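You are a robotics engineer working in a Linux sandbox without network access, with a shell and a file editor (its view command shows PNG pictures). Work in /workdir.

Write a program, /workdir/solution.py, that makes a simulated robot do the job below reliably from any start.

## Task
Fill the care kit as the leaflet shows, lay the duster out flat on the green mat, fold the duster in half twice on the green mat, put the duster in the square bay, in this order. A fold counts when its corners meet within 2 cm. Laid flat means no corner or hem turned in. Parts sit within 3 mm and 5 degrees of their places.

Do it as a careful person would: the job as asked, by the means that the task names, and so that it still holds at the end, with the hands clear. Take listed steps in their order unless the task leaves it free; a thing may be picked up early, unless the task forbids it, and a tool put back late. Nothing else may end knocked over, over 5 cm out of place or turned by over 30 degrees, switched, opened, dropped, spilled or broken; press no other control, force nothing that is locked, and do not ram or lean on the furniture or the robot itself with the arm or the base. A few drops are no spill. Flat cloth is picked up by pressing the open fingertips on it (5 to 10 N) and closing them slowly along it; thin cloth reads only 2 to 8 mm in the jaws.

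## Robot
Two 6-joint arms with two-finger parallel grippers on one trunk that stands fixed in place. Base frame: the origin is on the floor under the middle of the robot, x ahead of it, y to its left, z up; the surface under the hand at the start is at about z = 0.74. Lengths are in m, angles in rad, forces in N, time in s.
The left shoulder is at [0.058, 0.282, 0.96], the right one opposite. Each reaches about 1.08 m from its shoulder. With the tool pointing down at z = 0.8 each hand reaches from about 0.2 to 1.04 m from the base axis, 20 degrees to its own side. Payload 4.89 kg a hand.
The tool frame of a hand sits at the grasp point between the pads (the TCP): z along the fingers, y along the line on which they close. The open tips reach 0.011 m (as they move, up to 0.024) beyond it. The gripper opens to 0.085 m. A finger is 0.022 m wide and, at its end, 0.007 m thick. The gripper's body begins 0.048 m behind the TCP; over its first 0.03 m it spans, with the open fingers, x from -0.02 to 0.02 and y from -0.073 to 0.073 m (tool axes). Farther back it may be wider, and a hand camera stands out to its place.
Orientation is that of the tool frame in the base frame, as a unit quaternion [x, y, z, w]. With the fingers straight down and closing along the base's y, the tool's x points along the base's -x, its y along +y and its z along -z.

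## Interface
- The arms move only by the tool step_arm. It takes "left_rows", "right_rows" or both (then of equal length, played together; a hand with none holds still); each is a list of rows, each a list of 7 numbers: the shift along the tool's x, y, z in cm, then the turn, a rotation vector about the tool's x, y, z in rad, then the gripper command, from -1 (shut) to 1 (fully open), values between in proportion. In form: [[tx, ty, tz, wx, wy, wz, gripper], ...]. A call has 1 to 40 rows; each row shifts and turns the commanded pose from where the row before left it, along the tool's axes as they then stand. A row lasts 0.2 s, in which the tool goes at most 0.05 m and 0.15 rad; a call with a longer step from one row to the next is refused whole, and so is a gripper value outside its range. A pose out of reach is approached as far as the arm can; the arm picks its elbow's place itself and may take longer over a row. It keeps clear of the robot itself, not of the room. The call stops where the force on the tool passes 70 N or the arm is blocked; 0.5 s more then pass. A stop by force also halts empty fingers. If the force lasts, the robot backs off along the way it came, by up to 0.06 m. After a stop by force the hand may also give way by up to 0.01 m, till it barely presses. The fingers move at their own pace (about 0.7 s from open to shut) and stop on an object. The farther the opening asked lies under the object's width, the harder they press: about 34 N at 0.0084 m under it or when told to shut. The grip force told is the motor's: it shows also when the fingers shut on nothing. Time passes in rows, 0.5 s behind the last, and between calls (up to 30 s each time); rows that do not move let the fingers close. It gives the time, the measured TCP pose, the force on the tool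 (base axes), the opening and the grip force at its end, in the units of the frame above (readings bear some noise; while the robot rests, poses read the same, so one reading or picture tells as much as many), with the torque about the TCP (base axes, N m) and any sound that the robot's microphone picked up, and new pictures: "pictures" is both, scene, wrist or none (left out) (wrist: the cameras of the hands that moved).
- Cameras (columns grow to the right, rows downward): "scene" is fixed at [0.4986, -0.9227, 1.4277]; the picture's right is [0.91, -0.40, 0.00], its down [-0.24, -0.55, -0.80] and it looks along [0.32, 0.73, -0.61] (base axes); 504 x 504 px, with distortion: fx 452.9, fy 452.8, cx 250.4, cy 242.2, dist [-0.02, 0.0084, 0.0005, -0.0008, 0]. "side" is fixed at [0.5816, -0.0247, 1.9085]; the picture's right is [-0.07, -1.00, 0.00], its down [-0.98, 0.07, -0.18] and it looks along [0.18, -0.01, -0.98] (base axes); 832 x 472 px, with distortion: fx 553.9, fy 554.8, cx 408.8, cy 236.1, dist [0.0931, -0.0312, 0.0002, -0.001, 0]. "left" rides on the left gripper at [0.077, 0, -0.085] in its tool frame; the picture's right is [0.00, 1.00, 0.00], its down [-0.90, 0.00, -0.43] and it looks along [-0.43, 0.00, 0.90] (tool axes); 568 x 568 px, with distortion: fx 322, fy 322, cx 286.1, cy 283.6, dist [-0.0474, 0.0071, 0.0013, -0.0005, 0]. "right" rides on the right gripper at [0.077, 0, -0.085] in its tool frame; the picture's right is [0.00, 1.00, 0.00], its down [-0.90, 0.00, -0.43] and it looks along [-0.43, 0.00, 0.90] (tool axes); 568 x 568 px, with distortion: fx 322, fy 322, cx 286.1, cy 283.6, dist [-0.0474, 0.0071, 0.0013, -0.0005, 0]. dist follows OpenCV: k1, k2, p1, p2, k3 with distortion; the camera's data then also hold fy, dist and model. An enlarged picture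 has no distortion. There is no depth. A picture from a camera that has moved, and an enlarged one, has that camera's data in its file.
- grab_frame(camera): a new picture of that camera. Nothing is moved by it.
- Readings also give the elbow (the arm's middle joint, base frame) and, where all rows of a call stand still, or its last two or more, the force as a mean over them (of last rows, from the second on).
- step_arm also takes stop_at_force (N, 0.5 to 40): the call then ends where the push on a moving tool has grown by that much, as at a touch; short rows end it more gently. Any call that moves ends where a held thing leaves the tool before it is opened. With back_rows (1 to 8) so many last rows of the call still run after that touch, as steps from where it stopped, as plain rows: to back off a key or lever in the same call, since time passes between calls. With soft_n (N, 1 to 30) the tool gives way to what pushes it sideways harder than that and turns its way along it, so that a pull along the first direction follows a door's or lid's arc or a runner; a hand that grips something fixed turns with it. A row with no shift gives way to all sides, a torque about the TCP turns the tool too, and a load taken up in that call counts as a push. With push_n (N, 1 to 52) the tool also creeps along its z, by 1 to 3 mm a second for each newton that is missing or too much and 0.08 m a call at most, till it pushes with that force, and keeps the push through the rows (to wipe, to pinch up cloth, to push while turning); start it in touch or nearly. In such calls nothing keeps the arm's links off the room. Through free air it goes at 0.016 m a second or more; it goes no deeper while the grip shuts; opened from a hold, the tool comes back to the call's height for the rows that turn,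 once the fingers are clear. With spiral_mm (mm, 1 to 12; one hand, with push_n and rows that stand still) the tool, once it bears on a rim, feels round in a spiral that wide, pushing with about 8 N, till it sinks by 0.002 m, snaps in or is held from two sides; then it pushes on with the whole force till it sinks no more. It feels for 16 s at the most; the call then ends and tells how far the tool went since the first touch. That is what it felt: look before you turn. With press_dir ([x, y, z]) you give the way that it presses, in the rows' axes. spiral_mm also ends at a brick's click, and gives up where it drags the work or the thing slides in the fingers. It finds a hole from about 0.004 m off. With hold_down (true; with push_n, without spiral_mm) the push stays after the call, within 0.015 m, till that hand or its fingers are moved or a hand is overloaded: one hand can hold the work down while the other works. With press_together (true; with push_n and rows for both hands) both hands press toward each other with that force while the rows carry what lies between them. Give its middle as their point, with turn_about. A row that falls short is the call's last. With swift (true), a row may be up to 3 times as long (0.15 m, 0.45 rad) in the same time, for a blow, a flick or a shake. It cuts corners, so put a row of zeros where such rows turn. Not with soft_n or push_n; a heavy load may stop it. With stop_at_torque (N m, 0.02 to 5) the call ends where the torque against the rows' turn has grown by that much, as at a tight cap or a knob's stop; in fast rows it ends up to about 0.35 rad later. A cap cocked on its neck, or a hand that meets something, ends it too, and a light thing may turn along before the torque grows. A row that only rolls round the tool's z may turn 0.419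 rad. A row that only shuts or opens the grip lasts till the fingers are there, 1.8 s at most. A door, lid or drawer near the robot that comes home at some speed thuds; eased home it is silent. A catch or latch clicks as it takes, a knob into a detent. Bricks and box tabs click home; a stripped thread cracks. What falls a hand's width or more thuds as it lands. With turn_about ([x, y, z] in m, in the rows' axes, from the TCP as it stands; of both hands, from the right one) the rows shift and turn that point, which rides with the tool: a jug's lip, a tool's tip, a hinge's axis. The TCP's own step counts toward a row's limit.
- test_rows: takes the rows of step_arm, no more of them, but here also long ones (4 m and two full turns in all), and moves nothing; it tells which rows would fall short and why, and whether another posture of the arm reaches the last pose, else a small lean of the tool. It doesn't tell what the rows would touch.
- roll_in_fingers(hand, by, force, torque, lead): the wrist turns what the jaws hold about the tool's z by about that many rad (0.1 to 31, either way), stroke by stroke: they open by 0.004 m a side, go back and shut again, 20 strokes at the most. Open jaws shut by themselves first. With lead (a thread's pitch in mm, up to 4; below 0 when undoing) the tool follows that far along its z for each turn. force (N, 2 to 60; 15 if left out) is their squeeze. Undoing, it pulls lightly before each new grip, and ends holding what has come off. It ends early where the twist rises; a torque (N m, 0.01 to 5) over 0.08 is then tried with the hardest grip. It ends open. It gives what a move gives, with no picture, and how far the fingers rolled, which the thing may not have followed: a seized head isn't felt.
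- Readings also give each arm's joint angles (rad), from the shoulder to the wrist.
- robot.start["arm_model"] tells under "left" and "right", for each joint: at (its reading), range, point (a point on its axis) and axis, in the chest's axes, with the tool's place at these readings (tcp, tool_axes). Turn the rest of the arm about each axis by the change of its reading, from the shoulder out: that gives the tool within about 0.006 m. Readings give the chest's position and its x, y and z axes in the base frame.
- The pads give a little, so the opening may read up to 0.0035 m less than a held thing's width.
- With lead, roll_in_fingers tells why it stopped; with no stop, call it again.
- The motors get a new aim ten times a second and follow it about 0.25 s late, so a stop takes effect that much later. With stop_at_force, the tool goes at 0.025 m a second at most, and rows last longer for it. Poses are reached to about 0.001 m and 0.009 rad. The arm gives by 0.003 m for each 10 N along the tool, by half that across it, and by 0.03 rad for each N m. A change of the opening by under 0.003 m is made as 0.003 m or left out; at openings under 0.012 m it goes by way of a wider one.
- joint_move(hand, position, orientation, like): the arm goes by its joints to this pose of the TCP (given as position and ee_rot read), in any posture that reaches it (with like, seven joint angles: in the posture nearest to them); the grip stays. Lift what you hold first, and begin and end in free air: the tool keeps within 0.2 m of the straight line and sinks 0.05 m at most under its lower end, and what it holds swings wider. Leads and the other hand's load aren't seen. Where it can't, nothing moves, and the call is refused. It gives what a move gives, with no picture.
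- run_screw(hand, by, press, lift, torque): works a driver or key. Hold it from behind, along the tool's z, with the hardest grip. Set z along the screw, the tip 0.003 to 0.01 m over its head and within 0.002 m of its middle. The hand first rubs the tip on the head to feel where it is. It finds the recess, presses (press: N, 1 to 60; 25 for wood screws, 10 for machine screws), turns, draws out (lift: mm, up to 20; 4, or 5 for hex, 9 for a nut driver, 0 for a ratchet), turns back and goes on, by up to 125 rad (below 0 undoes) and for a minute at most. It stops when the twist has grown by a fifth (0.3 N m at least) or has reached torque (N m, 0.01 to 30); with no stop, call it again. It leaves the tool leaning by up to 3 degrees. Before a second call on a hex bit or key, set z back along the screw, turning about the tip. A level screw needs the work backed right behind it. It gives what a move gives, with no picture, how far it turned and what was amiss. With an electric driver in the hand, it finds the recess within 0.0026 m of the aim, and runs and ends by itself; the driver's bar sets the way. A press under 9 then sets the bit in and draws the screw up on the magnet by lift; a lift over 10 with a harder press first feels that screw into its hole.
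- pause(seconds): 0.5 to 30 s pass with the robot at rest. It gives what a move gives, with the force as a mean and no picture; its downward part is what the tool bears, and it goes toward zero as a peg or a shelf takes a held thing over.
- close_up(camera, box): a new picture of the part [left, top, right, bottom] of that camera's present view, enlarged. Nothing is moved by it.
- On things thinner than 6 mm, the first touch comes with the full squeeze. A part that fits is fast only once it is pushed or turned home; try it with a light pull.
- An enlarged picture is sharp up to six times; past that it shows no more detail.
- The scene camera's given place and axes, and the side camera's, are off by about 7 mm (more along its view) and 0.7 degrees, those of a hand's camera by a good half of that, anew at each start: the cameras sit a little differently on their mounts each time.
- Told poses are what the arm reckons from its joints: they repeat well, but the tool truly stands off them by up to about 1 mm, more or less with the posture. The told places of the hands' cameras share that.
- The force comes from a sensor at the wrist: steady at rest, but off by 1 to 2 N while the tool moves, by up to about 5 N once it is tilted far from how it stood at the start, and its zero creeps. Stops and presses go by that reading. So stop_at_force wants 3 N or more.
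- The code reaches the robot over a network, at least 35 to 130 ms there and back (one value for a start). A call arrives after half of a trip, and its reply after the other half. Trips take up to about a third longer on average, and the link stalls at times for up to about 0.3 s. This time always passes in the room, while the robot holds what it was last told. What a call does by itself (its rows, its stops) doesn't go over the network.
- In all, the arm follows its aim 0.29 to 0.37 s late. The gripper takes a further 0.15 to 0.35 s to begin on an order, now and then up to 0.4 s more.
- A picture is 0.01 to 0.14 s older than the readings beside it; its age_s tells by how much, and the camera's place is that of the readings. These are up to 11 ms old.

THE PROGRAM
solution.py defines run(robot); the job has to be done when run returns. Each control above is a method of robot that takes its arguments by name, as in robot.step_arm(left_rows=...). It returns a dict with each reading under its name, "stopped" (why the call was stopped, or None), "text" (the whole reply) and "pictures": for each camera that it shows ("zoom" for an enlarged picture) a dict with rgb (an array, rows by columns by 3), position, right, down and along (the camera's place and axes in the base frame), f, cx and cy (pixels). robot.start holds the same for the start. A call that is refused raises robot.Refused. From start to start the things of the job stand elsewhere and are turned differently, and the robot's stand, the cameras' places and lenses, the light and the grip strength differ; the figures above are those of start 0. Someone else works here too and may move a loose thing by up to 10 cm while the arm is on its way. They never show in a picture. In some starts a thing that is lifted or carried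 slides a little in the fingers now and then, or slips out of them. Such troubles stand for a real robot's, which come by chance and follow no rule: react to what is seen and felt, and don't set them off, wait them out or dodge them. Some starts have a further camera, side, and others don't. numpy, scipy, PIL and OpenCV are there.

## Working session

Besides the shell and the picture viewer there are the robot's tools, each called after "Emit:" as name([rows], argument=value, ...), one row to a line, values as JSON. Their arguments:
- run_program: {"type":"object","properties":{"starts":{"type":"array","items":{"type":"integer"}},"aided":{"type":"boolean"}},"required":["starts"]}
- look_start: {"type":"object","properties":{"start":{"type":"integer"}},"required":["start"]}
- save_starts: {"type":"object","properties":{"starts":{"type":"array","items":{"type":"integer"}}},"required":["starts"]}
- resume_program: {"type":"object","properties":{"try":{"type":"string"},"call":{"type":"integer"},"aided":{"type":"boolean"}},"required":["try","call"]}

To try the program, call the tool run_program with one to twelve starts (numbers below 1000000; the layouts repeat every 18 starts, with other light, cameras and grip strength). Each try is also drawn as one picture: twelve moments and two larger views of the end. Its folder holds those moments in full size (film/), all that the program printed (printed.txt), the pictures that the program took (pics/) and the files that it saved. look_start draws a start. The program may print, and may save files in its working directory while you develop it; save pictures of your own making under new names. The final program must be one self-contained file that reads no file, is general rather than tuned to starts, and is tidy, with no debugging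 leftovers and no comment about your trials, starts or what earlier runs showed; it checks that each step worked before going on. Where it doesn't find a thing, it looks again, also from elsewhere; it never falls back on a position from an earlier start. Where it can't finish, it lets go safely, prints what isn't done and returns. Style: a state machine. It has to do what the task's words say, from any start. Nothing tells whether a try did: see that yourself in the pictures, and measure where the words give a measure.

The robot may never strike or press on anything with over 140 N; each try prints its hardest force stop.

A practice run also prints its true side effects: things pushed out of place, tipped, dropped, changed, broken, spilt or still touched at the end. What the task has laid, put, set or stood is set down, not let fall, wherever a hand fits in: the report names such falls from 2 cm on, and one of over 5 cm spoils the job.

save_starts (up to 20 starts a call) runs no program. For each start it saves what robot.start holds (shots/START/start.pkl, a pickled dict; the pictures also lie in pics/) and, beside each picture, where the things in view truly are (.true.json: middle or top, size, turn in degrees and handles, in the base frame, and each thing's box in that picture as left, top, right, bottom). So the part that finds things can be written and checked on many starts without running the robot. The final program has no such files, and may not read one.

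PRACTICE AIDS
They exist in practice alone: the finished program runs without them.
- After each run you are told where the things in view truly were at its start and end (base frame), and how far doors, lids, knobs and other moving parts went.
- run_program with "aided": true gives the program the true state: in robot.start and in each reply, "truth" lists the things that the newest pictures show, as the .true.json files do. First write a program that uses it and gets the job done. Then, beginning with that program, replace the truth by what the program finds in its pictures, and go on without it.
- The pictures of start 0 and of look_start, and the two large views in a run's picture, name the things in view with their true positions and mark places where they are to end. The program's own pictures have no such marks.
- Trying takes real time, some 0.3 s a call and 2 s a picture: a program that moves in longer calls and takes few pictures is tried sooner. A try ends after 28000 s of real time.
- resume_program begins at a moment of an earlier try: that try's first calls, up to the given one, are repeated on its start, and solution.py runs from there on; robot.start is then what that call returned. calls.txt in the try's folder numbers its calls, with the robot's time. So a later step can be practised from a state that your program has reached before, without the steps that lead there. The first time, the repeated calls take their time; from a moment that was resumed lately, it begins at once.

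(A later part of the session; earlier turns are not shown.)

```bash
cd /workdir && mkdir -p dev && python3 -c "
import pickle, json, numpy as np, cv2
for half in range(3):
    ims=[]
    for i in range(half*6,half*6+6):
        s=pickle.load(open(f'shots/{i}/start.pkl','rb'))
        im=s['pictures']['side']['rgb'][:,:,::-1]
        im=cv2.resize(im,(832,472)).copy()
        cv2.putText(im,str(i),(10,30),0,1,(0,0,255),2)
        ims.append(im)
    cv2.imwrite(f'dev/side{half}.png',np.vstack([np.hstack(ims[j:j+2]) for j in range(0,6,2)]))
for i in range(18):
    s=pickle.load(open(f'shots/{i}/start.pkl','rb'))
    print(i, s['left_position'], s['right_position'], s['chest position'], {c:(p['rgb'].shape, np.round(p['position'],2).tolist(), p['f']) for c,p in s['pictures'].items()})
    T={}
    for c in ['scene','side','left','right']:
        for t in json.load(open(f'shots/{i}/pics/000_{c}.true.json'))['things']: T[t['name']]=t
    for n,t in T.items(): print('   ',n,{k:v for k,v in t.items() if k not in('name','box','corners')})
"
```

```text
0 [0.5239, 0.2783, 1.0814] [0.6329, -0.1743, 1.0297] [0.0001, 0.0001, 0.9599] {'scene': ((504, 504, 3), [0.5, -0.92, 1.43], 452.9), 'right': ((568, 568, 3), [0.56, -0.18, 1.11], 322.0), 'left': ((568, 568, 3), [0.45, 0.28, 1.17], 322.0), 'side': ((472, 832, 3), [0.58, -0.02, 1.91], 553.9)}
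    wax tin {'centre': [0.717, 0.124, 0.753], 'size': [0.055, 0.055, 0.026], 'yaw': -7.0, 'tilt': 0, 'foot_top_z': [0.74, 0.766]}
    horsehair brush {'centre': [0.655, 0.313, 0.756], 'size': [0.032, 0.076, 0.032], 'yaw': 100.0, 'tilt': 0, 'foot_top_z': [0.74, 0.772]}
    balm bottle {'centre': [0.783, 0.352, 0.779], 'size': [0.034, 0.034, 0.078], 'yaw': 119.0, 'tilt': 0, 'foot_top_z': [0.74, 0.818]}
    edge slicker {'centre': [0.623, 0.407, 0.771], 'size': [0.024, 0.024, 0.062], 'yaw': -7.0, 'tilt': 0, 'foot_top_z': [0.74, 0.802]}
    duster {'centre': [0.932, 0.204, 0.762], 'top_z': 0.82, 'own_corners': [[0.94, 0.323, 0.745], [0.909, 0.206, 0.741], [1.024, 0.117, 0.741], [0.875, 0.274, 0.76]], 'lies_open': 0.2}
    green mat {'top': [0.79, -0.11, 0.74], 'size': [0.38, 0.38], 'yaw': -90.0}
    square bay {'top': [0.738, -0.42, 0.745], 'size': [0.2, 0.205], 'yaw': -90.0}
    care kit tray {'centre': [0.78, -0.42, 0.751], 'size': [0.21, 0.3, 0.022], 'yaw': -90.0, 'tilt': 0, 'foot_top_z': [0.74, 0.762]}
1 [0.6538, 0.4278, 1.0602] [0.6196, -0.1809, 1.0298] [-0.0001, 0.0001, 0.9601] {'scene': ((504, 504, 3), [0.95, -0.72, 1.69], 390.5), 'right': ((568, 568, 3), [0.54, -0.18, 1.11], 322.0), 'left': ((568, 568, 3), [0.58, 0.43, 1.15], 322.0), 'side': ((472, 832, 3), [0.29, 0.42, 1.74], 465.8)}
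    wax tin {'centre': [0.648, 0.208, 0.753], 'size': [0.055, 0.055, 0.026], 'yaw': 125.0, 'tilt': 0, 'foot_top_z': [0.74, 0.766]}
    horsehair brush {'centre': [0.775, 0.412, 0.756], 'size': [0.032, 0.076, 0.032], 'yaw': -111.0, 'tilt': 0, 'foot_top_z': [0.74, 0.772]}
    balm bottle {'centre': [0.661, 0.297, 0.779], 'size': [0.034, 0.034, 0.078], 'yaw': -122.0, 'tilt': 0, 'foot_top_z': [0.74, 0.818]}
    edge slicker {'centre': [0.644, 0.377, 0.771], 'size': [0.024, 0.024, 0.062], 'yaw': 76.0, 'tilt': 0, 'foot_top_z': [0.74, 0.802]}
    duster {'centre': [0.904, 0.266, 0.764], 'top_z': 0.821, 'own_corners': [[0.924, 0.386, 0.745], [0.893, 0.266, 0.741], [0.989, 0.158, 0.741], [0.868, 0.337, 0.78]], 'lies_open': 0.2}
    green mat {'top': [0.79, -0.01, 0.74], 'size': [0.38, 0.38], 'yaw': -90.0}
    square bay {'top': [0.738, -0.32, 0.745], 'size': [0.2, 0.205], 'yaw': -90.0}
    care kit tray {'centre': [0.78, -0.32, 0.751], 'size': [0.21, 0.3, 0.022], 'yaw': -90.0, 'tilt': 0, 'foot_top_z': [0.74, 0.762]}
    door lever {'centre': [0.389, 0.772, 1.021], 'handles': [[0.358, 0.694, 1.022]], 'moves': 'turns', 'axis': [0.0, -1.0, 0.0], 'pivot': [0.428, 0.752, 1.02], 'now': -0.0, 'shut_open': [0.0, 40.0]}
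2 [0.5559, 0.3988, 1.0793] [0.5681, -0.1802, 0.9941] [0.0, -0.0, 0.9599] {'scene': ((504, 504, 3), [0.65, -0.72, 1.55], 471.3), 'right': ((568, 568, 3), [0.49, -0.18, 1.08], 322.0), 'left': ((568, 568, 3), [0.48, 0.4, 1.16], 322.0), 'side': ((472, 832, 3), [0.43, 0.07, 1.84], 497.4)}
    wax tin {'centre': [0.65, 0.256, 0.753], 'size': [0.055, 0.055, 0.026], 'yaw': -92.0, 'tilt': 0, 'foot_top_z': [0.74, 0.766]}
    horsehair brush {'centre': [0.724, 0.436, 0.756], 'size': [0.032, 0.076, 0.032], 'yaw': 81.0, 'tilt': 0, 'foot_top_z': [0.74, 0.772]}
    balm bottle {'centre': [0.719, 0.243, 0.779], 'size': [0.034, 0.034, 0.078], 'yaw': 159.0, 'tilt': 0, 'foot_top_z': [0.74, 0.818]}
    edge slicker {'centre': [0.715, 0.308, 0.771], 'size': [0.024, 0.024, 0.062], 'yaw': 84.0, 'tilt': 0, 'foot_top_z': [0.74, 0.802]}
    duster {'centre': [0.882, 0.293, 0.758], 'top_z': 0.799, 'own_corners': [[0.834, 0.402, 0.741], [0.89, 0.309, 0.741], [0.984, 0.25, 0.741], [0.81, 0.273, 0.741]], 'lies_open': 0.23}
    green mat {'top': [0.79, -0.01, 0.74], 'size': [0.38, 0.38], 'yaw': -90.0}
    square bay {'top': [0.738, -0.32, 0.745], 'size': [0.2, 0.205], 'yaw': -90.0}
    care kit tray {'centre': [0.78, -0.32, 0.751], 'size': [0.21, 0.3, 0.022], 'yaw': -90.0, 'tilt': 0, 'foot_top_z': [0.74, 0.762]}
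    door lever {'centre': [0.389, 0.772, 1.021], 'handles': [[0.358, 0.694, 1.022]], 'moves': 'turns', 'axis': [0.0, -1.0, 0.0], 'pivot': [0.428, 0.752, 1.02], 'now': -0.0, 'shut_open': [0.0, 40.0]}
3 [0.5123, 0.3306, 1.0294] [0.5561, -0.0703, 1.0596] [-0.0001, -0.0001, 0.9603] {'scene': ((504, 504, 3), [0.72, -0.8, 1.51], 478.9), 'right': ((568, 568, 3), [0.48, -0.07, 1.14], 322.0), 'left': ((568, 568, 3), [0.44, 0.33, 1.12], 322.0), 'side': ((472, 832, 3), [0.82, 0.12, 1.91], 387.9)}
    wax tin {'centre': [0.725, 0.244, 0.753], 'size': [0.055, 0.055, 0.026], 'yaw': -62.0, 'tilt': 0, 'foot_top_z': [0.74, 0.766]}
    horsehair brush {'centre': [0.645, 0.254, 0.756], 'size': [0.032, 0.076, 0.032], 'yaw': 6.0, 'tilt': 0, 'foot_top_z': [0.74, 0.772]}
    balm bottle {'centre': [0.671, 0.442, 0.779], 'size': [0.034, 0.034, 0.078], 'yaw': -17.0, 'tilt': 0, 'foot_top_z': [0.74, 0.818]}
    edge slicker {'centre': [0.757, 0.354, 0.771], 'size': [0.024, 0.024, 0.062], 'yaw': 117.0, 'tilt': 0, 'foot_top_z': [0.74, 0.802]}
    duster {'centre': [0.907, 0.333, 0.762], 'top_z': 0.813, 'own_corners': [[0.869, 0.446, 0.741], [0.887, 0.329, 0.741], [0.985, 0.302, 0.742], [0.839, 0.326, 0.741]], 'lies_open': 0.18}
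    green mat {'top': [0.79, 0.04, 0.74], 'size': [0.38, 0.38], 'yaw': -90.0}
    square bay {'top': [0.738, -0.27, 0.745], 'size': [0.2, 0.205], 'yaw': -90.0}
    care kit tray {'centre': [0.78, -0.27, 0.751], 'size': [0.21, 0.3, 0.022], 'yaw': -90.0, 'tilt': 0, 'foot_top_z': [0.74, 0.762]}
4 [0.6118, 0.3313, 1.0406] [0.6403, -0.3029, 1.0524] [0.0, -0.0001, 0.9599] {'scene': ((504, 504, 3), [-0.17, -1.31, 1.78], 681.1), 'right': ((568, 568, 3), [0.56, -0.3, 1.14], 322.0), 'left': ((568, 568, 3), [0.53, 0.33, 1.13], 322.0), 'side': ((472, 832, 3), [0.42, -0.41, 2.2], 620.4)}
    wax tin {'centre': [0.737, 0.375, 0.753], 'size': [0.055, 0.055, 0.026], 'yaw': -107.0, 'tilt': 0, 'foot_top_z': [0.74, 0.766]}
    horsehair brush {'centre': [0.655, 0.277, 0.756], 'size': [0.032, 0.076, 0.032], 'yaw': 103.0, 'tilt': 0, 'foot_top_z': [0.74, 0.772]}
    balm bottle {'centre': [0.735, 0.095, 0.779], 'size': [0.034, 0.034, 0.078], 'yaw': -133.0, 'tilt': 0, 'foot_top_z': [0.74, 0.818]}
    edge slicker {'centre': [0.689, 0.195, 0.771], 'size': [0.024, 0.024, 0.062], 'yaw': -44.0, 'tilt': 0, 'foot_top_z': [0.74, 0.802]}
    duster {'centre': [0.901, 0.139, 0.76], 'top_z': 0.807, 'own_corners': [[0.847, 0.231, 0.741], [0.878, 0.127, 0.741], [1.02, 0.078, 0.746], [0.834, 0.138, 0.741]], 'lies_open': 0.2}
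    green mat {'top': [0.79, -0.11, 0.74], 'size': [0.38, 0.38], 'yaw': -90.0}
    square bay {'top': [0.738, -0.42, 0.745], 'size': [0.2, 0.205], 'yaw': -90.0}
    care kit tray {'centre': [0.78, -0.42, 0.751], 'size': [0.21, 0.3, 0.022], 'yaw': -90.0, 'tilt': 0, 'foot_top_z': [0.74, 0.762]}
    door lever {'centre': [0.389, 0.672, 1.021], 'handles': [[0.358, 0.594, 1.022]], 'moves': 'turns', 'axis': [0.0, -1.0, 0.0], 'pivot': [0.428, 0.652, 1.02], 'now': -0.0, 'shut_open': [0.0, 40.0]}
5 [0.5328, 0.3137, 1.0079] [0.6488, -0.2364, 1.0161] [0.0, -0.0001, 0.9598] {'scene': ((504, 504, 3), [0.06, -0.88, 2.28], 681.1), 'right': ((568, 568, 3), [0.57, -0.24, 1.1], 322.0), 'left': ((568, 568, 3), [0.46, 0.31, 1.09], 322.0), 'side': ((472, 832, 3), [0.44, -0.16, 1.83], 620.4)}
    wax tin {'centre': [0.761, 0.271, 0.753], 'size': [0.055, 0.055, 0.026], 'yaw': -130.0, 'tilt': 0, 'foot_top_z': [0.74, 0.766]}
    horsehair brush {'centre': [0.619, 0.165, 0.756], 'size': [0.032, 0.076, 0.032], 'yaw': -153.0, 'tilt': 0, 'foot_top_z': [0.74, 0.772]}
    balm bottle {'centre': [0.717, 0.155, 0.779], 'size': [0.034, 0.034, 0.078], 'yaw': 28.0, 'tilt': 0, 'foot_top_z': [0.74, 0.818]}
    edge slicker {'centre': [0.801, 0.351, 0.771], 'size': [0.024, 0.024, 0.062], 'yaw': -61.0, 'tilt': 0, 'foot_top_z': [0.74, 0.802]}
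    duster {'centre': [0.873, 0.178, 0.758], 'top_z': 0.788, 'own_corners': [[0.896, 0.301, 0.741], [0.901, 0.198, 0.741], [0.909, 0.027, 0.741], [0.828, 0.225, 0.742]], 'lies_open': 0.28}
    green mat {'top': [0.79, -0.11, 0.74], 'size': [0.38, 0.38], 'yaw': -90.0}
    square bay {'top': [0.738, -0.42, 0.745], 'size': [0.2, 0.205], 'yaw': -90.0}
    care kit tray {'centre': [0.78, -0.42, 0.751], 'size': [0.21, 0.3, 0.022], 'yaw': -90.0, 'tilt': 0, 'foot_top_z': [0.74, 0.762]}
6 [0.5463, 0.4338, 1.0842] [0.6407, -0.0814, 0.9973] [0.0, -0.0001, 0.9599] {'scene': ((504, 504, 3), [1.14, 0.63, 1.57], 375.1), 'right': ((568, 568, 3), [0.56, -0.08, 1.08], 322.0), 'left': ((568, 568, 3), [0.47, 0.43, 1.17], 322.0), 'side': ((472, 832, 3), [0.55, -0.04, 1.87], 481.8)}
    wax tin {'centre': [0.645, 0.245, 0.753], 'size': [0.055, 0.055, 0.026], 'yaw': -101.0, 'tilt': 0, 'foot_top_z': [0.74, 0.766]}
    horsehair brush {'centre': [0.695, 0.333, 0.756], 'size': [0.032, 0.076, 0.032], 'yaw': 3.0, 'tilt': 0, 'foot_top_z': [0.74, 0.772]}
    balm bottle {'centre': [0.677, 0.44, 0.779], 'size': [0.034, 0.034, 0.078], 'yaw': -100.0, 'tilt': 0, 'foot_top_z': [0.74, 0.818]}
    edge slicker {'centre': [0.719, 0.254, 0.771], 'size': [0.024, 0.024, 0.062], 'yaw': -26.0, 'tilt': 0, 'foot_top_z': [0.74, 0.802]}
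    duster {'centre': [0.878, 0.357, 0.759], 'top_z': 0.798, 'own_corners': [[0.849, 0.472, 0.741], [0.886, 0.369, 0.741], [0.976, 0.265, 0.741], [0.866, 0.414, 0.781]], 'lies_open': 0.23}
    green mat {'top': [0.79, 0.04, 0.74], 'size': [0.38, 0.38], 'yaw': -90.0}
    square bay {'top': [0.738, -0.27, 0.745], 'size': [0.2, 0.205], 'yaw': -90.0}
    care kit tray {'centre': [0.78, -0.27, 0.751], 'size': [0.21, 0.3, 0.022], 'yaw': -90.0, 'tilt': 0, 'foot_top_z': [0.74, 0.762]}
7 [0.5665, 0.2795, 0.9949] [0.588, -0.0952, 1.0558] [-0.0, 0.0001, 0.96] {'scene': ((504, 504, 3), [0.62, -0.67, 1.6], 462.2), 'right': ((568, 568, 3), [0.51, -0.1, 1.14], 322.0), 'left': ((568, 568, 3), [0.49, 0.28, 1.08], 322.0), 'side': ((472, 832, 3), [0.52, -0.05, 1.86], 620.4)}
    wax tin {'centre': [0.757, 0.08, 0.753], 'size': [0.055, 0.055, 0.026], 'yaw': 15.0, 'tilt': 0, 'foot_top_z': [0.74, 0.766]}
    horsehair brush {'centre': [0.734, 0.421, 0.756], 'size': [0.032, 0.076, 0.032], 'yaw': 161.0, 'tilt': 0, 'foot_top_z': [0.74, 0.772]}
    balm bottle {'centre': [0.712, 0.317, 0.779], 'size': [0.034, 0.034, 0.078], 'yaw': 154.0, 'tilt': 0, 'foot_top_z': [0.74, 0.818]}
    edge slicker {'centre': [0.654, 0.25, 0.771], 'size': [0.024, 0.024, 0.062], 'yaw': -138.0, 'tilt': 0, 'foot_top_z': [0.74, 0.802]}
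    duster {'centre': [0.909, 0.246, 0.764], 'top_z': 0.824, 'own_corners': [[0.899, 0.364, 0.743], [0.932, 0.26, 0.741], [1.003, 0.158, 0.741], [0.856, 0.279, 0.758]], 'lies_open': 0.19}
    green mat {'top': [0.79, -0.01, 0.74], 'size': [0.38, 0.38], 'yaw': -90.0}
    square bay {'top': [0.738, -0.32, 0.745], 'size': [0.2, 0.205], 'yaw': -90.0}
    care kit tray {'centre': [0.78, -0.32, 0.751], 'size': [0.21, 0.3, 0.022], 'yaw': -90.0, 'tilt': 0, 'foot_top_z': [0.74, 0.762]}
8 [0.6775, 0.3523, 1.0157] [0.6213, -0.2766, 1.0334] [0.0001, -0.0, 0.9601] {'scene': ((504, 504, 3), [0.21, -0.71, 1.96], 534.8), 'right': ((568, 568, 3), [0.54, -0.28, 1.12], 322.0), 'left': ((568, 568, 3), [0.6, 0.35, 1.1], 322.0), 'side': ((472, 832, 3), [0.42, -0.19, 2.19], 620.4)}
    wax tin {'centre': [0.599, 0.109, 0.753], 'size': [0.055, 0.055, 0.026], 'yaw': -32.0, 'tilt': 0, 'foot_top_z': [0.74, 0.766]}
    horsehair brush {'centre': [0.726, 0.311, 0.756], 'size': [0.032, 0.076, 0.032], 'yaw': 166.0, 'tilt': 0, 'foot_top_z': [0.74, 0.772]}
    balm bottle {'centre': [0.708, 0.154, 0.779], 'size': [0.034, 0.034, 0.078], 'yaw': -64.0, 'tilt': 0, 'foot_top_z': [0.74, 0.818]}
    edge slicker {'centre': [0.606, 0.276, 0.771], 'size': [0.024, 0.024, 0.062], 'yaw': 16.0, 'tilt': 0, 'foot_top_z': [0.74, 0.802]}
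    duster {'centre': [0.925, 0.159, 0.758], 'top_z': 0.789, 'own_corners': [[0.902, 0.267, 0.741], [0.908, 0.163, 0.741], [1.028, 0.046, 0.741], [0.827, 0.156, 0.741]], 'lies_open': 0.31}
    green mat {'top': [0.79, -0.11, 0.74], 'size': [0.38, 0.38], 'yaw': -90.0}
    square bay {'top': [0.738, -0.42, 0.745], 'size': [0.2, 0.205], 'yaw': -90.0}
    care kit tray {'centre': [0.78, -0.42, 0.751], 'size': [0.21, 0.3, 0.022], 'yaw': -90.0, 'tilt': 0, 'foot_top_z': [0.74, 0.762]}
    door lever {'centre': [0.389, 0.672, 1.021], 'handles': [[0.358, 0.594, 1.022]], 'moves': 'turns', 'axis': [0.0, -1.0, 0.0], 'pivot': [0.428, 0.652, 1.02], 'now': -0.0, 'shut_open': [0.0, 40.0]}
9 [0.585, 0.4632, 1.054] [0.5518, -0.097, 1.0458] [0.0, -0.0001, 0.9599] {'scene': ((504, 504, 3), [0.65, -0.72, 1.53], 496.2), 'right': ((568, 568, 3), [0.48, -0.1, 1.13], 322.0), 'left': ((568, 568, 3), [0.51, 0.46, 1.14], 322.0), 'side': ((472, 832, 3), [0.51, 0.02, 1.88], 587.3)}
    wax tin {'centre': [0.632, 0.248, 0.753], 'size': [0.055, 0.055, 0.026], 'yaw': 54.0, 'tilt': 0, 'foot_top_z': [0.74, 0.766]}
    horsehair brush {'centre': [0.633, 0.386, 0.756], 'size': [0.032, 0.076, 0.032], 'yaw': -170.0, 'tilt': 0, 'foot_top_z': [0.74, 0.772]}
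    balm bottle {'centre': [0.713, 0.309, 0.779], 'size': [0.034, 0.034, 0.078], 'yaw': 73.0, 'tilt': 0, 'foot_top_z': [0.74, 0.818]}
    edge slicker {'centre': [0.752, 0.253, 0.771], 'size': [0.024, 0.024, 0.062], 'yaw': 0.0, 'tilt': 0, 'foot_top_z': [0.74, 0.802]}
    duster {'centre': [0.918, 0.38, 0.761], 'top_z': 0.818, 'own_corners': [[0.906, 0.497, 0.742], [0.922, 0.397, 0.741], [1.011, 0.267, 0.741], [0.853, 0.414, 0.748]], 'lies_open': 0.2}
    green mat {'top': [0.79, 0.04, 0.74], 'size': [0.38, 0.38], 'yaw': -90.0}
    square bay {'top': [0.738, -0.27, 0.745], 'size': [0.2, 0.205], 'yaw': -90.0}
    care kit tray {'centre': [0.78, -0.27, 0.751], 'size': [0.21, 0.3, 0.022], 'yaw': -90.0, 'tilt': 0, 'foot_top_z': [0.74, 0.762]}
10 [0.6267, 0.261, 1.074] [0.5304, -0.1819, 1.0043] [-0.0001, 0.0, 0.9599] {'scene': ((504, 504, 3), [0.44, -0.79, 1.44], 464.5), 'right': ((568, 568, 3), [0.45, -0.18, 1.09], 322.0), 'left': ((568, 568, 3), [0.55, 0.26, 1.16], 322.0), 'side': ((472, 832, 3), [0.48, -0.07, 1.84], 620.4)}
    wax tin {'centre': [0.703, 0.125, 0.753], 'size': [0.055, 0.055, 0.026], 'yaw': -79.0, 'tilt': 0, 'foot_top_z': [0.74, 0.766]}
    horsehair brush {'centre': [0.764, 0.264, 0.756], 'size': [0.032, 0.076, 0.032], 'yaw': 173.0, 'tilt': 0, 'foot_top_z': [0.74, 0.772]}
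    balm bottle {'centre': [0.825, 0.404, 0.779], 'size': [0.034, 0.034, 0.078], 'yaw': -2.0, 'tilt': 0, 'foot_top_z': [0.74, 0.818]}
    edge slicker {'centre': [0.633, 0.197, 0.771], 'size': [0.024, 0.024, 0.062], 'yaw': -123.0, 'tilt': 0, 'foot_top_z': [0.74, 0.802]}
    duster {'centre': [0.896, 0.14, 0.76], 'top_z': 0.801, 'own_corners': [[0.869, 0.259, 0.741], [0.862, 0.141, 0.741], [0.998, 0.04, 0.741], [0.838, 0.138, 0.741]], 'lies_open': 0.23}
    green mat {'top': [0.79, -0.11, 0.74], 'size': [0.38, 0.38], 'yaw': -90.0}
    square bay {'top': [0.738, -0.42, 0.745], 'size': [0.2, 0.205], 'yaw': -90.0}
    care kit tray {'centre': [0.78, -0.42, 0.751], 'size': [0.21, 0.3, 0.022], 'yaw': -90.0, 'tilt': 0, 'foot_top_z': [0.74, 0.762]}
11 [0.6505, 0.267, 1.0455] [0.5771, -0.1759, 1.0664] [0.0002, -0.0002, 0.9601] {'scene': ((504, 504, 3), [0.29, -0.85, 1.47], 372.7), 'right': ((568, 568, 3), [0.5, -0.18, 1.15], 322.0), 'left': ((568, 568, 3), [0.57, 0.27, 1.13], 322.0), 'side': ((472, 832, 3), [0.51, 0.02, 1.92], 374.4)}
    wax tin {'centre': [0.68, 0.097, 0.753], 'size': [0.055, 0.055, 0.026], 'yaw': -55.0, 'tilt': 0, 'foot_top_z': [0.74, 0.766]}
    horsehair brush {'centre': [0.765, 0.266, 0.756], 'size': [0.032, 0.076, 0.032], 'yaw': 81.0, 'tilt': 0, 'foot_top_z': [0.74, 0.772]}
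    balm bottle {'centre': [0.664, 0.328, 0.779], 'size': [0.034, 0.034, 0.078], 'yaw': 53.0, 'tilt': 0, 'foot_top_z': [0.74, 0.818]}
    edge slicker {'centre': [0.706, 0.194, 0.771], 'size': [0.024, 0.024, 0.062], 'yaw': -118.0, 'tilt': 0, 'foot_top_z': [0.74, 0.802]}
    duster {'centre': [0.932, 0.16, 0.759], 'top_z': 0.803, 'own_corners': [[0.89, 0.26, 0.741], [0.92, 0.167, 0.741], [1.008, 0.124, 0.745], [0.856, 0.118, 0.741]], 'lies_open': 0.22}
    green mat {'top': [0.79, -0.11, 0.74], 'size': [0.38, 0.38], 'yaw': -90.0}
    square bay {'top': [0.738, -0.42, 0.745], 'size': [0.2, 0.205], 'yaw': -90.0}
12 [0.6279, 0.4347, 1.0824] [0.6523, -0.2411, 0.9818] [-0.0, -0.0001, 0.9599] {'scene': ((504, 504, 3), [0.66, -0.63, 1.74], 449.9), 'right': ((568, 568, 3), [0.58, -0.24, 1.07], 322.0), 'left': ((568, 568, 3), [0.55, 0.43, 1.17], 322.0), 'side': ((472, 832, 3), [0.63, -0.1, 2.29], 620.4)}
    wax tin {'centre': [0.638, 0.283, 0.753], 'size': [0.055, 0.055, 0.026], 'yaw': 171.0, 'tilt': 0, 'foot_top_z': [0.74, 0.766]}
    horsehair brush {'centre': [0.66, 0.391, 0.756], 'size': [0.032, 0.076, 0.032], 'yaw': -31.0, 'tilt': 0, 'foot_top_z': [0.74, 0.772]}
    balm bottle {'centre': [0.79, 0.308, 0.779], 'size': [0.034, 0.034, 0.078], 'yaw': -112.0, 'tilt': 0, 'foot_top_z': [0.74, 0.818]}
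    edge slicker {'centre': [0.718, 0.26, 0.771], 'size': [0.024, 0.024, 0.062], 'yaw': 170.0, 'tilt': 0, 'foot_top_z': [0.74, 0.802]}
    duster {'centre': [0.933, 0.228, 0.76], 'top_z': 0.794, 'own_corners': [[0.951, 0.367, 0.742], [0.92, 0.235, 0.741], [1.015, 0.11, 0.741], [0.846, 0.225, 0.742]], 'lies_open': 0.28}
    green mat {'top': [0.79, -0.06, 0.74], 'size': [0.38, 0.38], 'yaw': -90.0}
    square bay {'top': [0.738, -0.37, 0.745], 'size': [0.2, 0.205], 'yaw': -90.0}
    care kit tray {'centre': [0.78, -0.37, 0.751], 'size': [0.21, 0.3, 0.022], 'yaw': -90.0, 'tilt': 0, 'foot_top_z': [0.74, 0.762]}
    door lever {'centre': [0.389, 0.722, 1.021], 'handles': [[0.358, 0.644, 1.022]], 'moves': 'turns', 'axis': [0.0, -1.0, 0.0], 'pivot': [0.428, 0.702, 1.02], 'now': -0.0, 'shut_open': [0.0, 40.0]}
13 [0.626, 0.3502, 1.0454] [0.5401, -0.1511, 1.0171] [0.0, -0.0, 0.9599] {'scene': ((504, 504, 3), [0.11, -0.59, 1.37], 379.7), 'right': ((568, 568, 3), [0.46, -0.15, 1.1], 322.0), 'left': ((568, 568, 3), [0.55, 0.35, 1.13], 322.0), 'side': ((472, 832, 3), [0.61, 0.01, 1.85], 353.9)}
    wax tin {'centre': [0.688, 0.105, 0.753], 'size': [0.055, 0.055, 0.026], 'yaw': -86.0, 'tilt': 0, 'foot_top_z': [0.74, 0.766]}
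    horsehair brush {'centre': [0.675, 0.356, 0.756], 'size': [0.032, 0.076, 0.032], 'yaw': 43.0, 'tilt': 0, 'foot_top_z': [0.74, 0.772]}
    balm bottle {'centre': [0.691, 0.204, 0.779], 'size': [0.034, 0.034, 0.078], 'yaw': -175.0, 'tilt': 0, 'foot_top_z': [0.74, 0.818]}
    edge slicker {'centre': [0.762, 0.203, 0.771], 'size': [0.024, 0.024, 0.062], 'yaw': -157.0, 'tilt': 0, 'foot_top_z': [0.74, 0.802]}
    duster {'centre': [0.882, 0.153, 0.758], 'top_z': 0.791, 'own_corners': [[0.868, 0.278, 0.742], [0.865, 0.171, 0.741], [0.978, 0.054, 0.744], [0.814, 0.174, 0.741]], 'lies_open': 0.25}
    green mat {'top': [0.79, -0.11, 0.74], 'size': [0.38, 0.38], 'yaw': -90.0}
    square bay {'top': [0.738, -0.42, 0.745], 'size': [0.2, 0.205], 'yaw': -90.0}
14 [0.6185, 0.4751, 0.9957] [0.6208, -0.1418, 0.984] [-0.0002, -0.0, 0.96] {'scene': ((504, 504, 3), [0.73, 0.62, 1.67], 475.0), 'right': ((568, 568, 3), [0.54, -0.14, 1.07], 322.0), 'left': ((568, 568, 3), [0.54, 0.48, 1.08], 322.0), 'side': ((472, 832, 3), [0.38, -0.03, 2.17], 620.4)}
    wax tin {'centre': [0.64, 0.196, 0.753], 'size': [0.055, 0.055, 0.026], 'yaw': -151.0, 'tilt': 0, 'foot_top_z': [0.74, 0.766]}
    horsehair brush {'centre': [0.778, 0.348, 0.756], 'size': [0.032, 0.076, 0.032], 'yaw': -78.0, 'tilt': 0, 'foot_top_z': [0.74, 0.772]}
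    balm bottle {'centre': [0.756, 0.424, 0.779], 'size': [0.034, 0.034, 0.078], 'yaw': -45.0, 'tilt': 0, 'foot_top_z': [0.74, 0.818]}
    edge slicker {'centre': [0.648, 0.368, 0.771], 'size': [0.024, 0.024, 0.062], 'yaw': -122.0, 'tilt': 0, 'foot_top_z': [0.74, 0.802]}
    duster {'centre': [0.892, 0.254, 0.76], 'top_z': 0.798, 'own_corners': [[0.863, 0.378, 0.743], [0.895, 0.267, 0.741], [0.993, 0.186, 0.741], [0.82, 0.257, 0.741]], 'lies_open': 0.25}
    green mat {'top': [0.79, -0.01, 0.74], 'size': [0.38, 0.38], 'yaw': -90.0}
    square bay {'top': [0.738, -0.32, 0.745], 'size': [0.2, 0.205], 'yaw': -90.0}
    care kit tray {'centre': [0.78, -0.32, 0.751], 'size': [0.21, 0.3, 0.022], 'yaw': -90.0, 'tilt': 0, 'foot_top_z': [0.74, 0.762]}
    door lever {'centre': [0.389, 0.772, 1.021], 'handles': [[0.358, 0.694, 1.022]], 'moves': 'turns', 'axis': [0.0, -1.0, 0.0], 'pivot': [0.428, 0.752, 1.02], 'now': -0.0, 'shut_open': [0.0, 40.0]}
15 [0.6113, 0.3599, 1.0491] [0.5867, -0.2171, 1.0117] [0.0001, 0.0001, 0.96] {'scene': ((504, 504, 3), [0.61, -0.82, 1.54], 470.8), 'right': ((568, 568, 3), [0.51, -0.22, 1.1], 322.0), 'left': ((568, 568, 3), [0.53, 0.36, 1.13], 322.0), 'side': ((472, 832, 3), [0.53, 0.22, 1.84], 358.3)}
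    wax tin {'centre': [0.653, 0.245, 0.753], 'size': [0.055, 0.055, 0.026], 'yaw': -48.0, 'tilt': 0, 'foot_top_z': [0.74, 0.766]}
    horsehair brush {'centre': [0.69, 0.363, 0.756], 'size': [0.032, 0.076, 0.032], 'yaw': -130.0, 'tilt': 0, 'foot_top_z': [0.74, 0.772]}
    balm bottle {'centre': [0.728, 0.213, 0.779], 'size': [0.034, 0.034, 0.078], 'yaw': -168.0, 'tilt': 0, 'foot_top_z': [0.74, 0.818]}
    edge slicker {'centre': [0.649, 0.106, 0.771], 'size': [0.024, 0.024, 0.062], 'yaw': 78.0, 'tilt': 0, 'foot_top_z': [0.74, 0.802]}
    duster {'centre': [0.854, 0.154, 0.761], 'top_z': 0.817, 'own_corners': [[0.846, 0.27, 0.744], [0.861, 0.17, 0.741], [0.953, 0.062, 0.741], [0.782, 0.179, 0.742]], 'lies_open': 0.2}
    green mat {'top': [0.79, -0.11, 0.74], 'size': [0.38, 0.38], 'yaw': -90.0}
    square bay {'top': [0.738, -0.42, 0.745], 'size': [0.2, 0.205], 'yaw': -90.0}
    door lever {'centre': [0.389, 0.672, 1.021], 'handles': [[0.358, 0.594, 1.022]], 'moves': 'turns', 'axis': [0.0, -1.0, 0.0], 'pivot': [0.428, 0.652, 1.02], 'now': -0.0, 'shut_open': [0.0, 40.0]}
    care kit tray {'centre': [0.78, -0.42, 0.751], 'size': [0.21, 0.3, 0.022], 'yaw': -90.0, 'tilt': 0, 'foot_top_z': [0.74, 0.762]}
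16 [0.5818, 0.2591, 1.0723] [0.6286, -0.1809, 0.9883] [-0.0001, 0.0001, 0.9599] {'scene': ((504, 504, 3), [1.15, -0.68, 1.59], 415.7), 'right': ((568, 568, 3), [0.55, -0.18, 1.07], 322.0), 'left': ((568, 568, 3), [0.5, 0.26, 1.16], 322.0), 'side': ((472, 832, 3), [0.47, -0.12, 1.88], 620.4)}
    wax tin {'centre': [0.688, 0.094, 0.753], 'size': [0.055, 0.055, 0.026], 'yaw': -40.0, 'tilt': 0, 'foot_top_z': [0.74, 0.766]}
    horsehair brush {'centre': [0.665, 0.326, 0.756], 'size': [0.032, 0.076, 0.032], 'yaw': -100.0, 'tilt': 0, 'foot_top_z': [0.74, 0.772]}
    balm bottle {'centre': [0.746, 0.391, 0.779], 'size': [0.034, 0.034, 0.078], 'yaw': -36.0, 'tilt': 0, 'foot_top_z': [0.74, 0.818]}
    edge slicker {'centre': [0.801, 0.233, 0.771], 'size': [0.024, 0.024, 0.062], 'yaw': -13.0, 'tilt': 0, 'foot_top_z': [0.74, 0.802]}
    duster {'centre': [0.927, 0.148, 0.759], 'top_z': 0.792, 'own_corners': [[0.879, 0.251, 0.741], [0.914, 0.148, 0.741], [1.045, 0.085, 0.747], [0.855, 0.149, 0.741]], 'lies_open': 0.25}
    green mat {'top': [0.79, -0.11, 0.74], 'size': [0.38, 0.38], 'yaw': -90.0}
    square bay {'top': [0.738, -0.42, 0.745], 'size': [0.2, 0.205], 'yaw': -90.0}
    care kit tray {'centre': [0.78, -0.42, 0.751], 'size': [0.21, 0.3, 0.022], 'yaw': -90.0, 'tilt': 0, 'foot_top_z': [0.74, 0.762]}
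17 [0.6011, 0.5262, 1.0479] [0.6552, -0.1099, 0.9968] [-0.0, -0.0, 0.9601] {'scene': ((504, 504, 3), [0.29, -0.71, 1.92], 548.4), 'right': ((568, 568, 3), [0.58, -0.11, 1.08], 322.0), 'left': ((568, 568, 3), [0.52, 0.53, 1.13], 322.0), 'side': ((472, 832, 3), [0.56, 0.32, 1.89], 380.7)}
    wax tin {'centre': [0.643, 0.333, 0.753], 'size': [0.055, 0.055, 0.026], 'yaw': -113.0, 'tilt': 0, 'foot_top_z': [0.74, 0.766]}
    horsehair brush {'centre': [0.741, 0.527, 0.756], 'size': [0.032, 0.076, 0.032], 'yaw': -109.0, 'tilt': 0, 'foot_top_z': [0.74, 0.772]}
    balm bottle {'centre': [0.827, 0.547, 0.779], 'size': [0.034, 0.034, 0.078], 'yaw': -77.0, 'tilt': 0, 'foot_top_z': [0.74, 0.818]}
    edge slicker {'centre': [0.606, 0.447, 0.771], 'size': [0.024, 0.024, 0.062], 'yaw': 14.0, 'tilt': 0, 'foot_top_z': [0.74, 0.802]}
    duster {'centre': [0.877, 0.313, 0.76], 'top_z': 0.799, 'own_corners': [[0.825, 0.404, 0.741], [0.87, 0.322, 0.741], [0.99, 0.241, 0.741], [0.8, 0.305, 0.741]], 'lies_open': 0.24}
    green mat {'top': [0.79, 0.09, 0.74], 'size': [0.38, 0.38], 'yaw': -90.0}
    square bay {'top': [0.738, -0.22, 0.745], 'size': [0.2, 0.205], 'yaw': -90.0}
    care kit tray {'centre': [0.78, -0.22, 0.751], 'size': [0.21, 0.3, 0.022], 'yaw': -90.0, 'tilt': 0, 'foot_top_z': [0.74, 0.762]}
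    door lever {'centre': [0.389, 0.872, 1.021], 'handles': [[0.358, 0.794, 1.022]], 'moves': 'turns', 'axis': [0.0, -1.0, 0.0], 'pivot': [0.428, 0.852, 1.02], 'now': -0.0, 'shut_open': [0.0, 40.0]}
```

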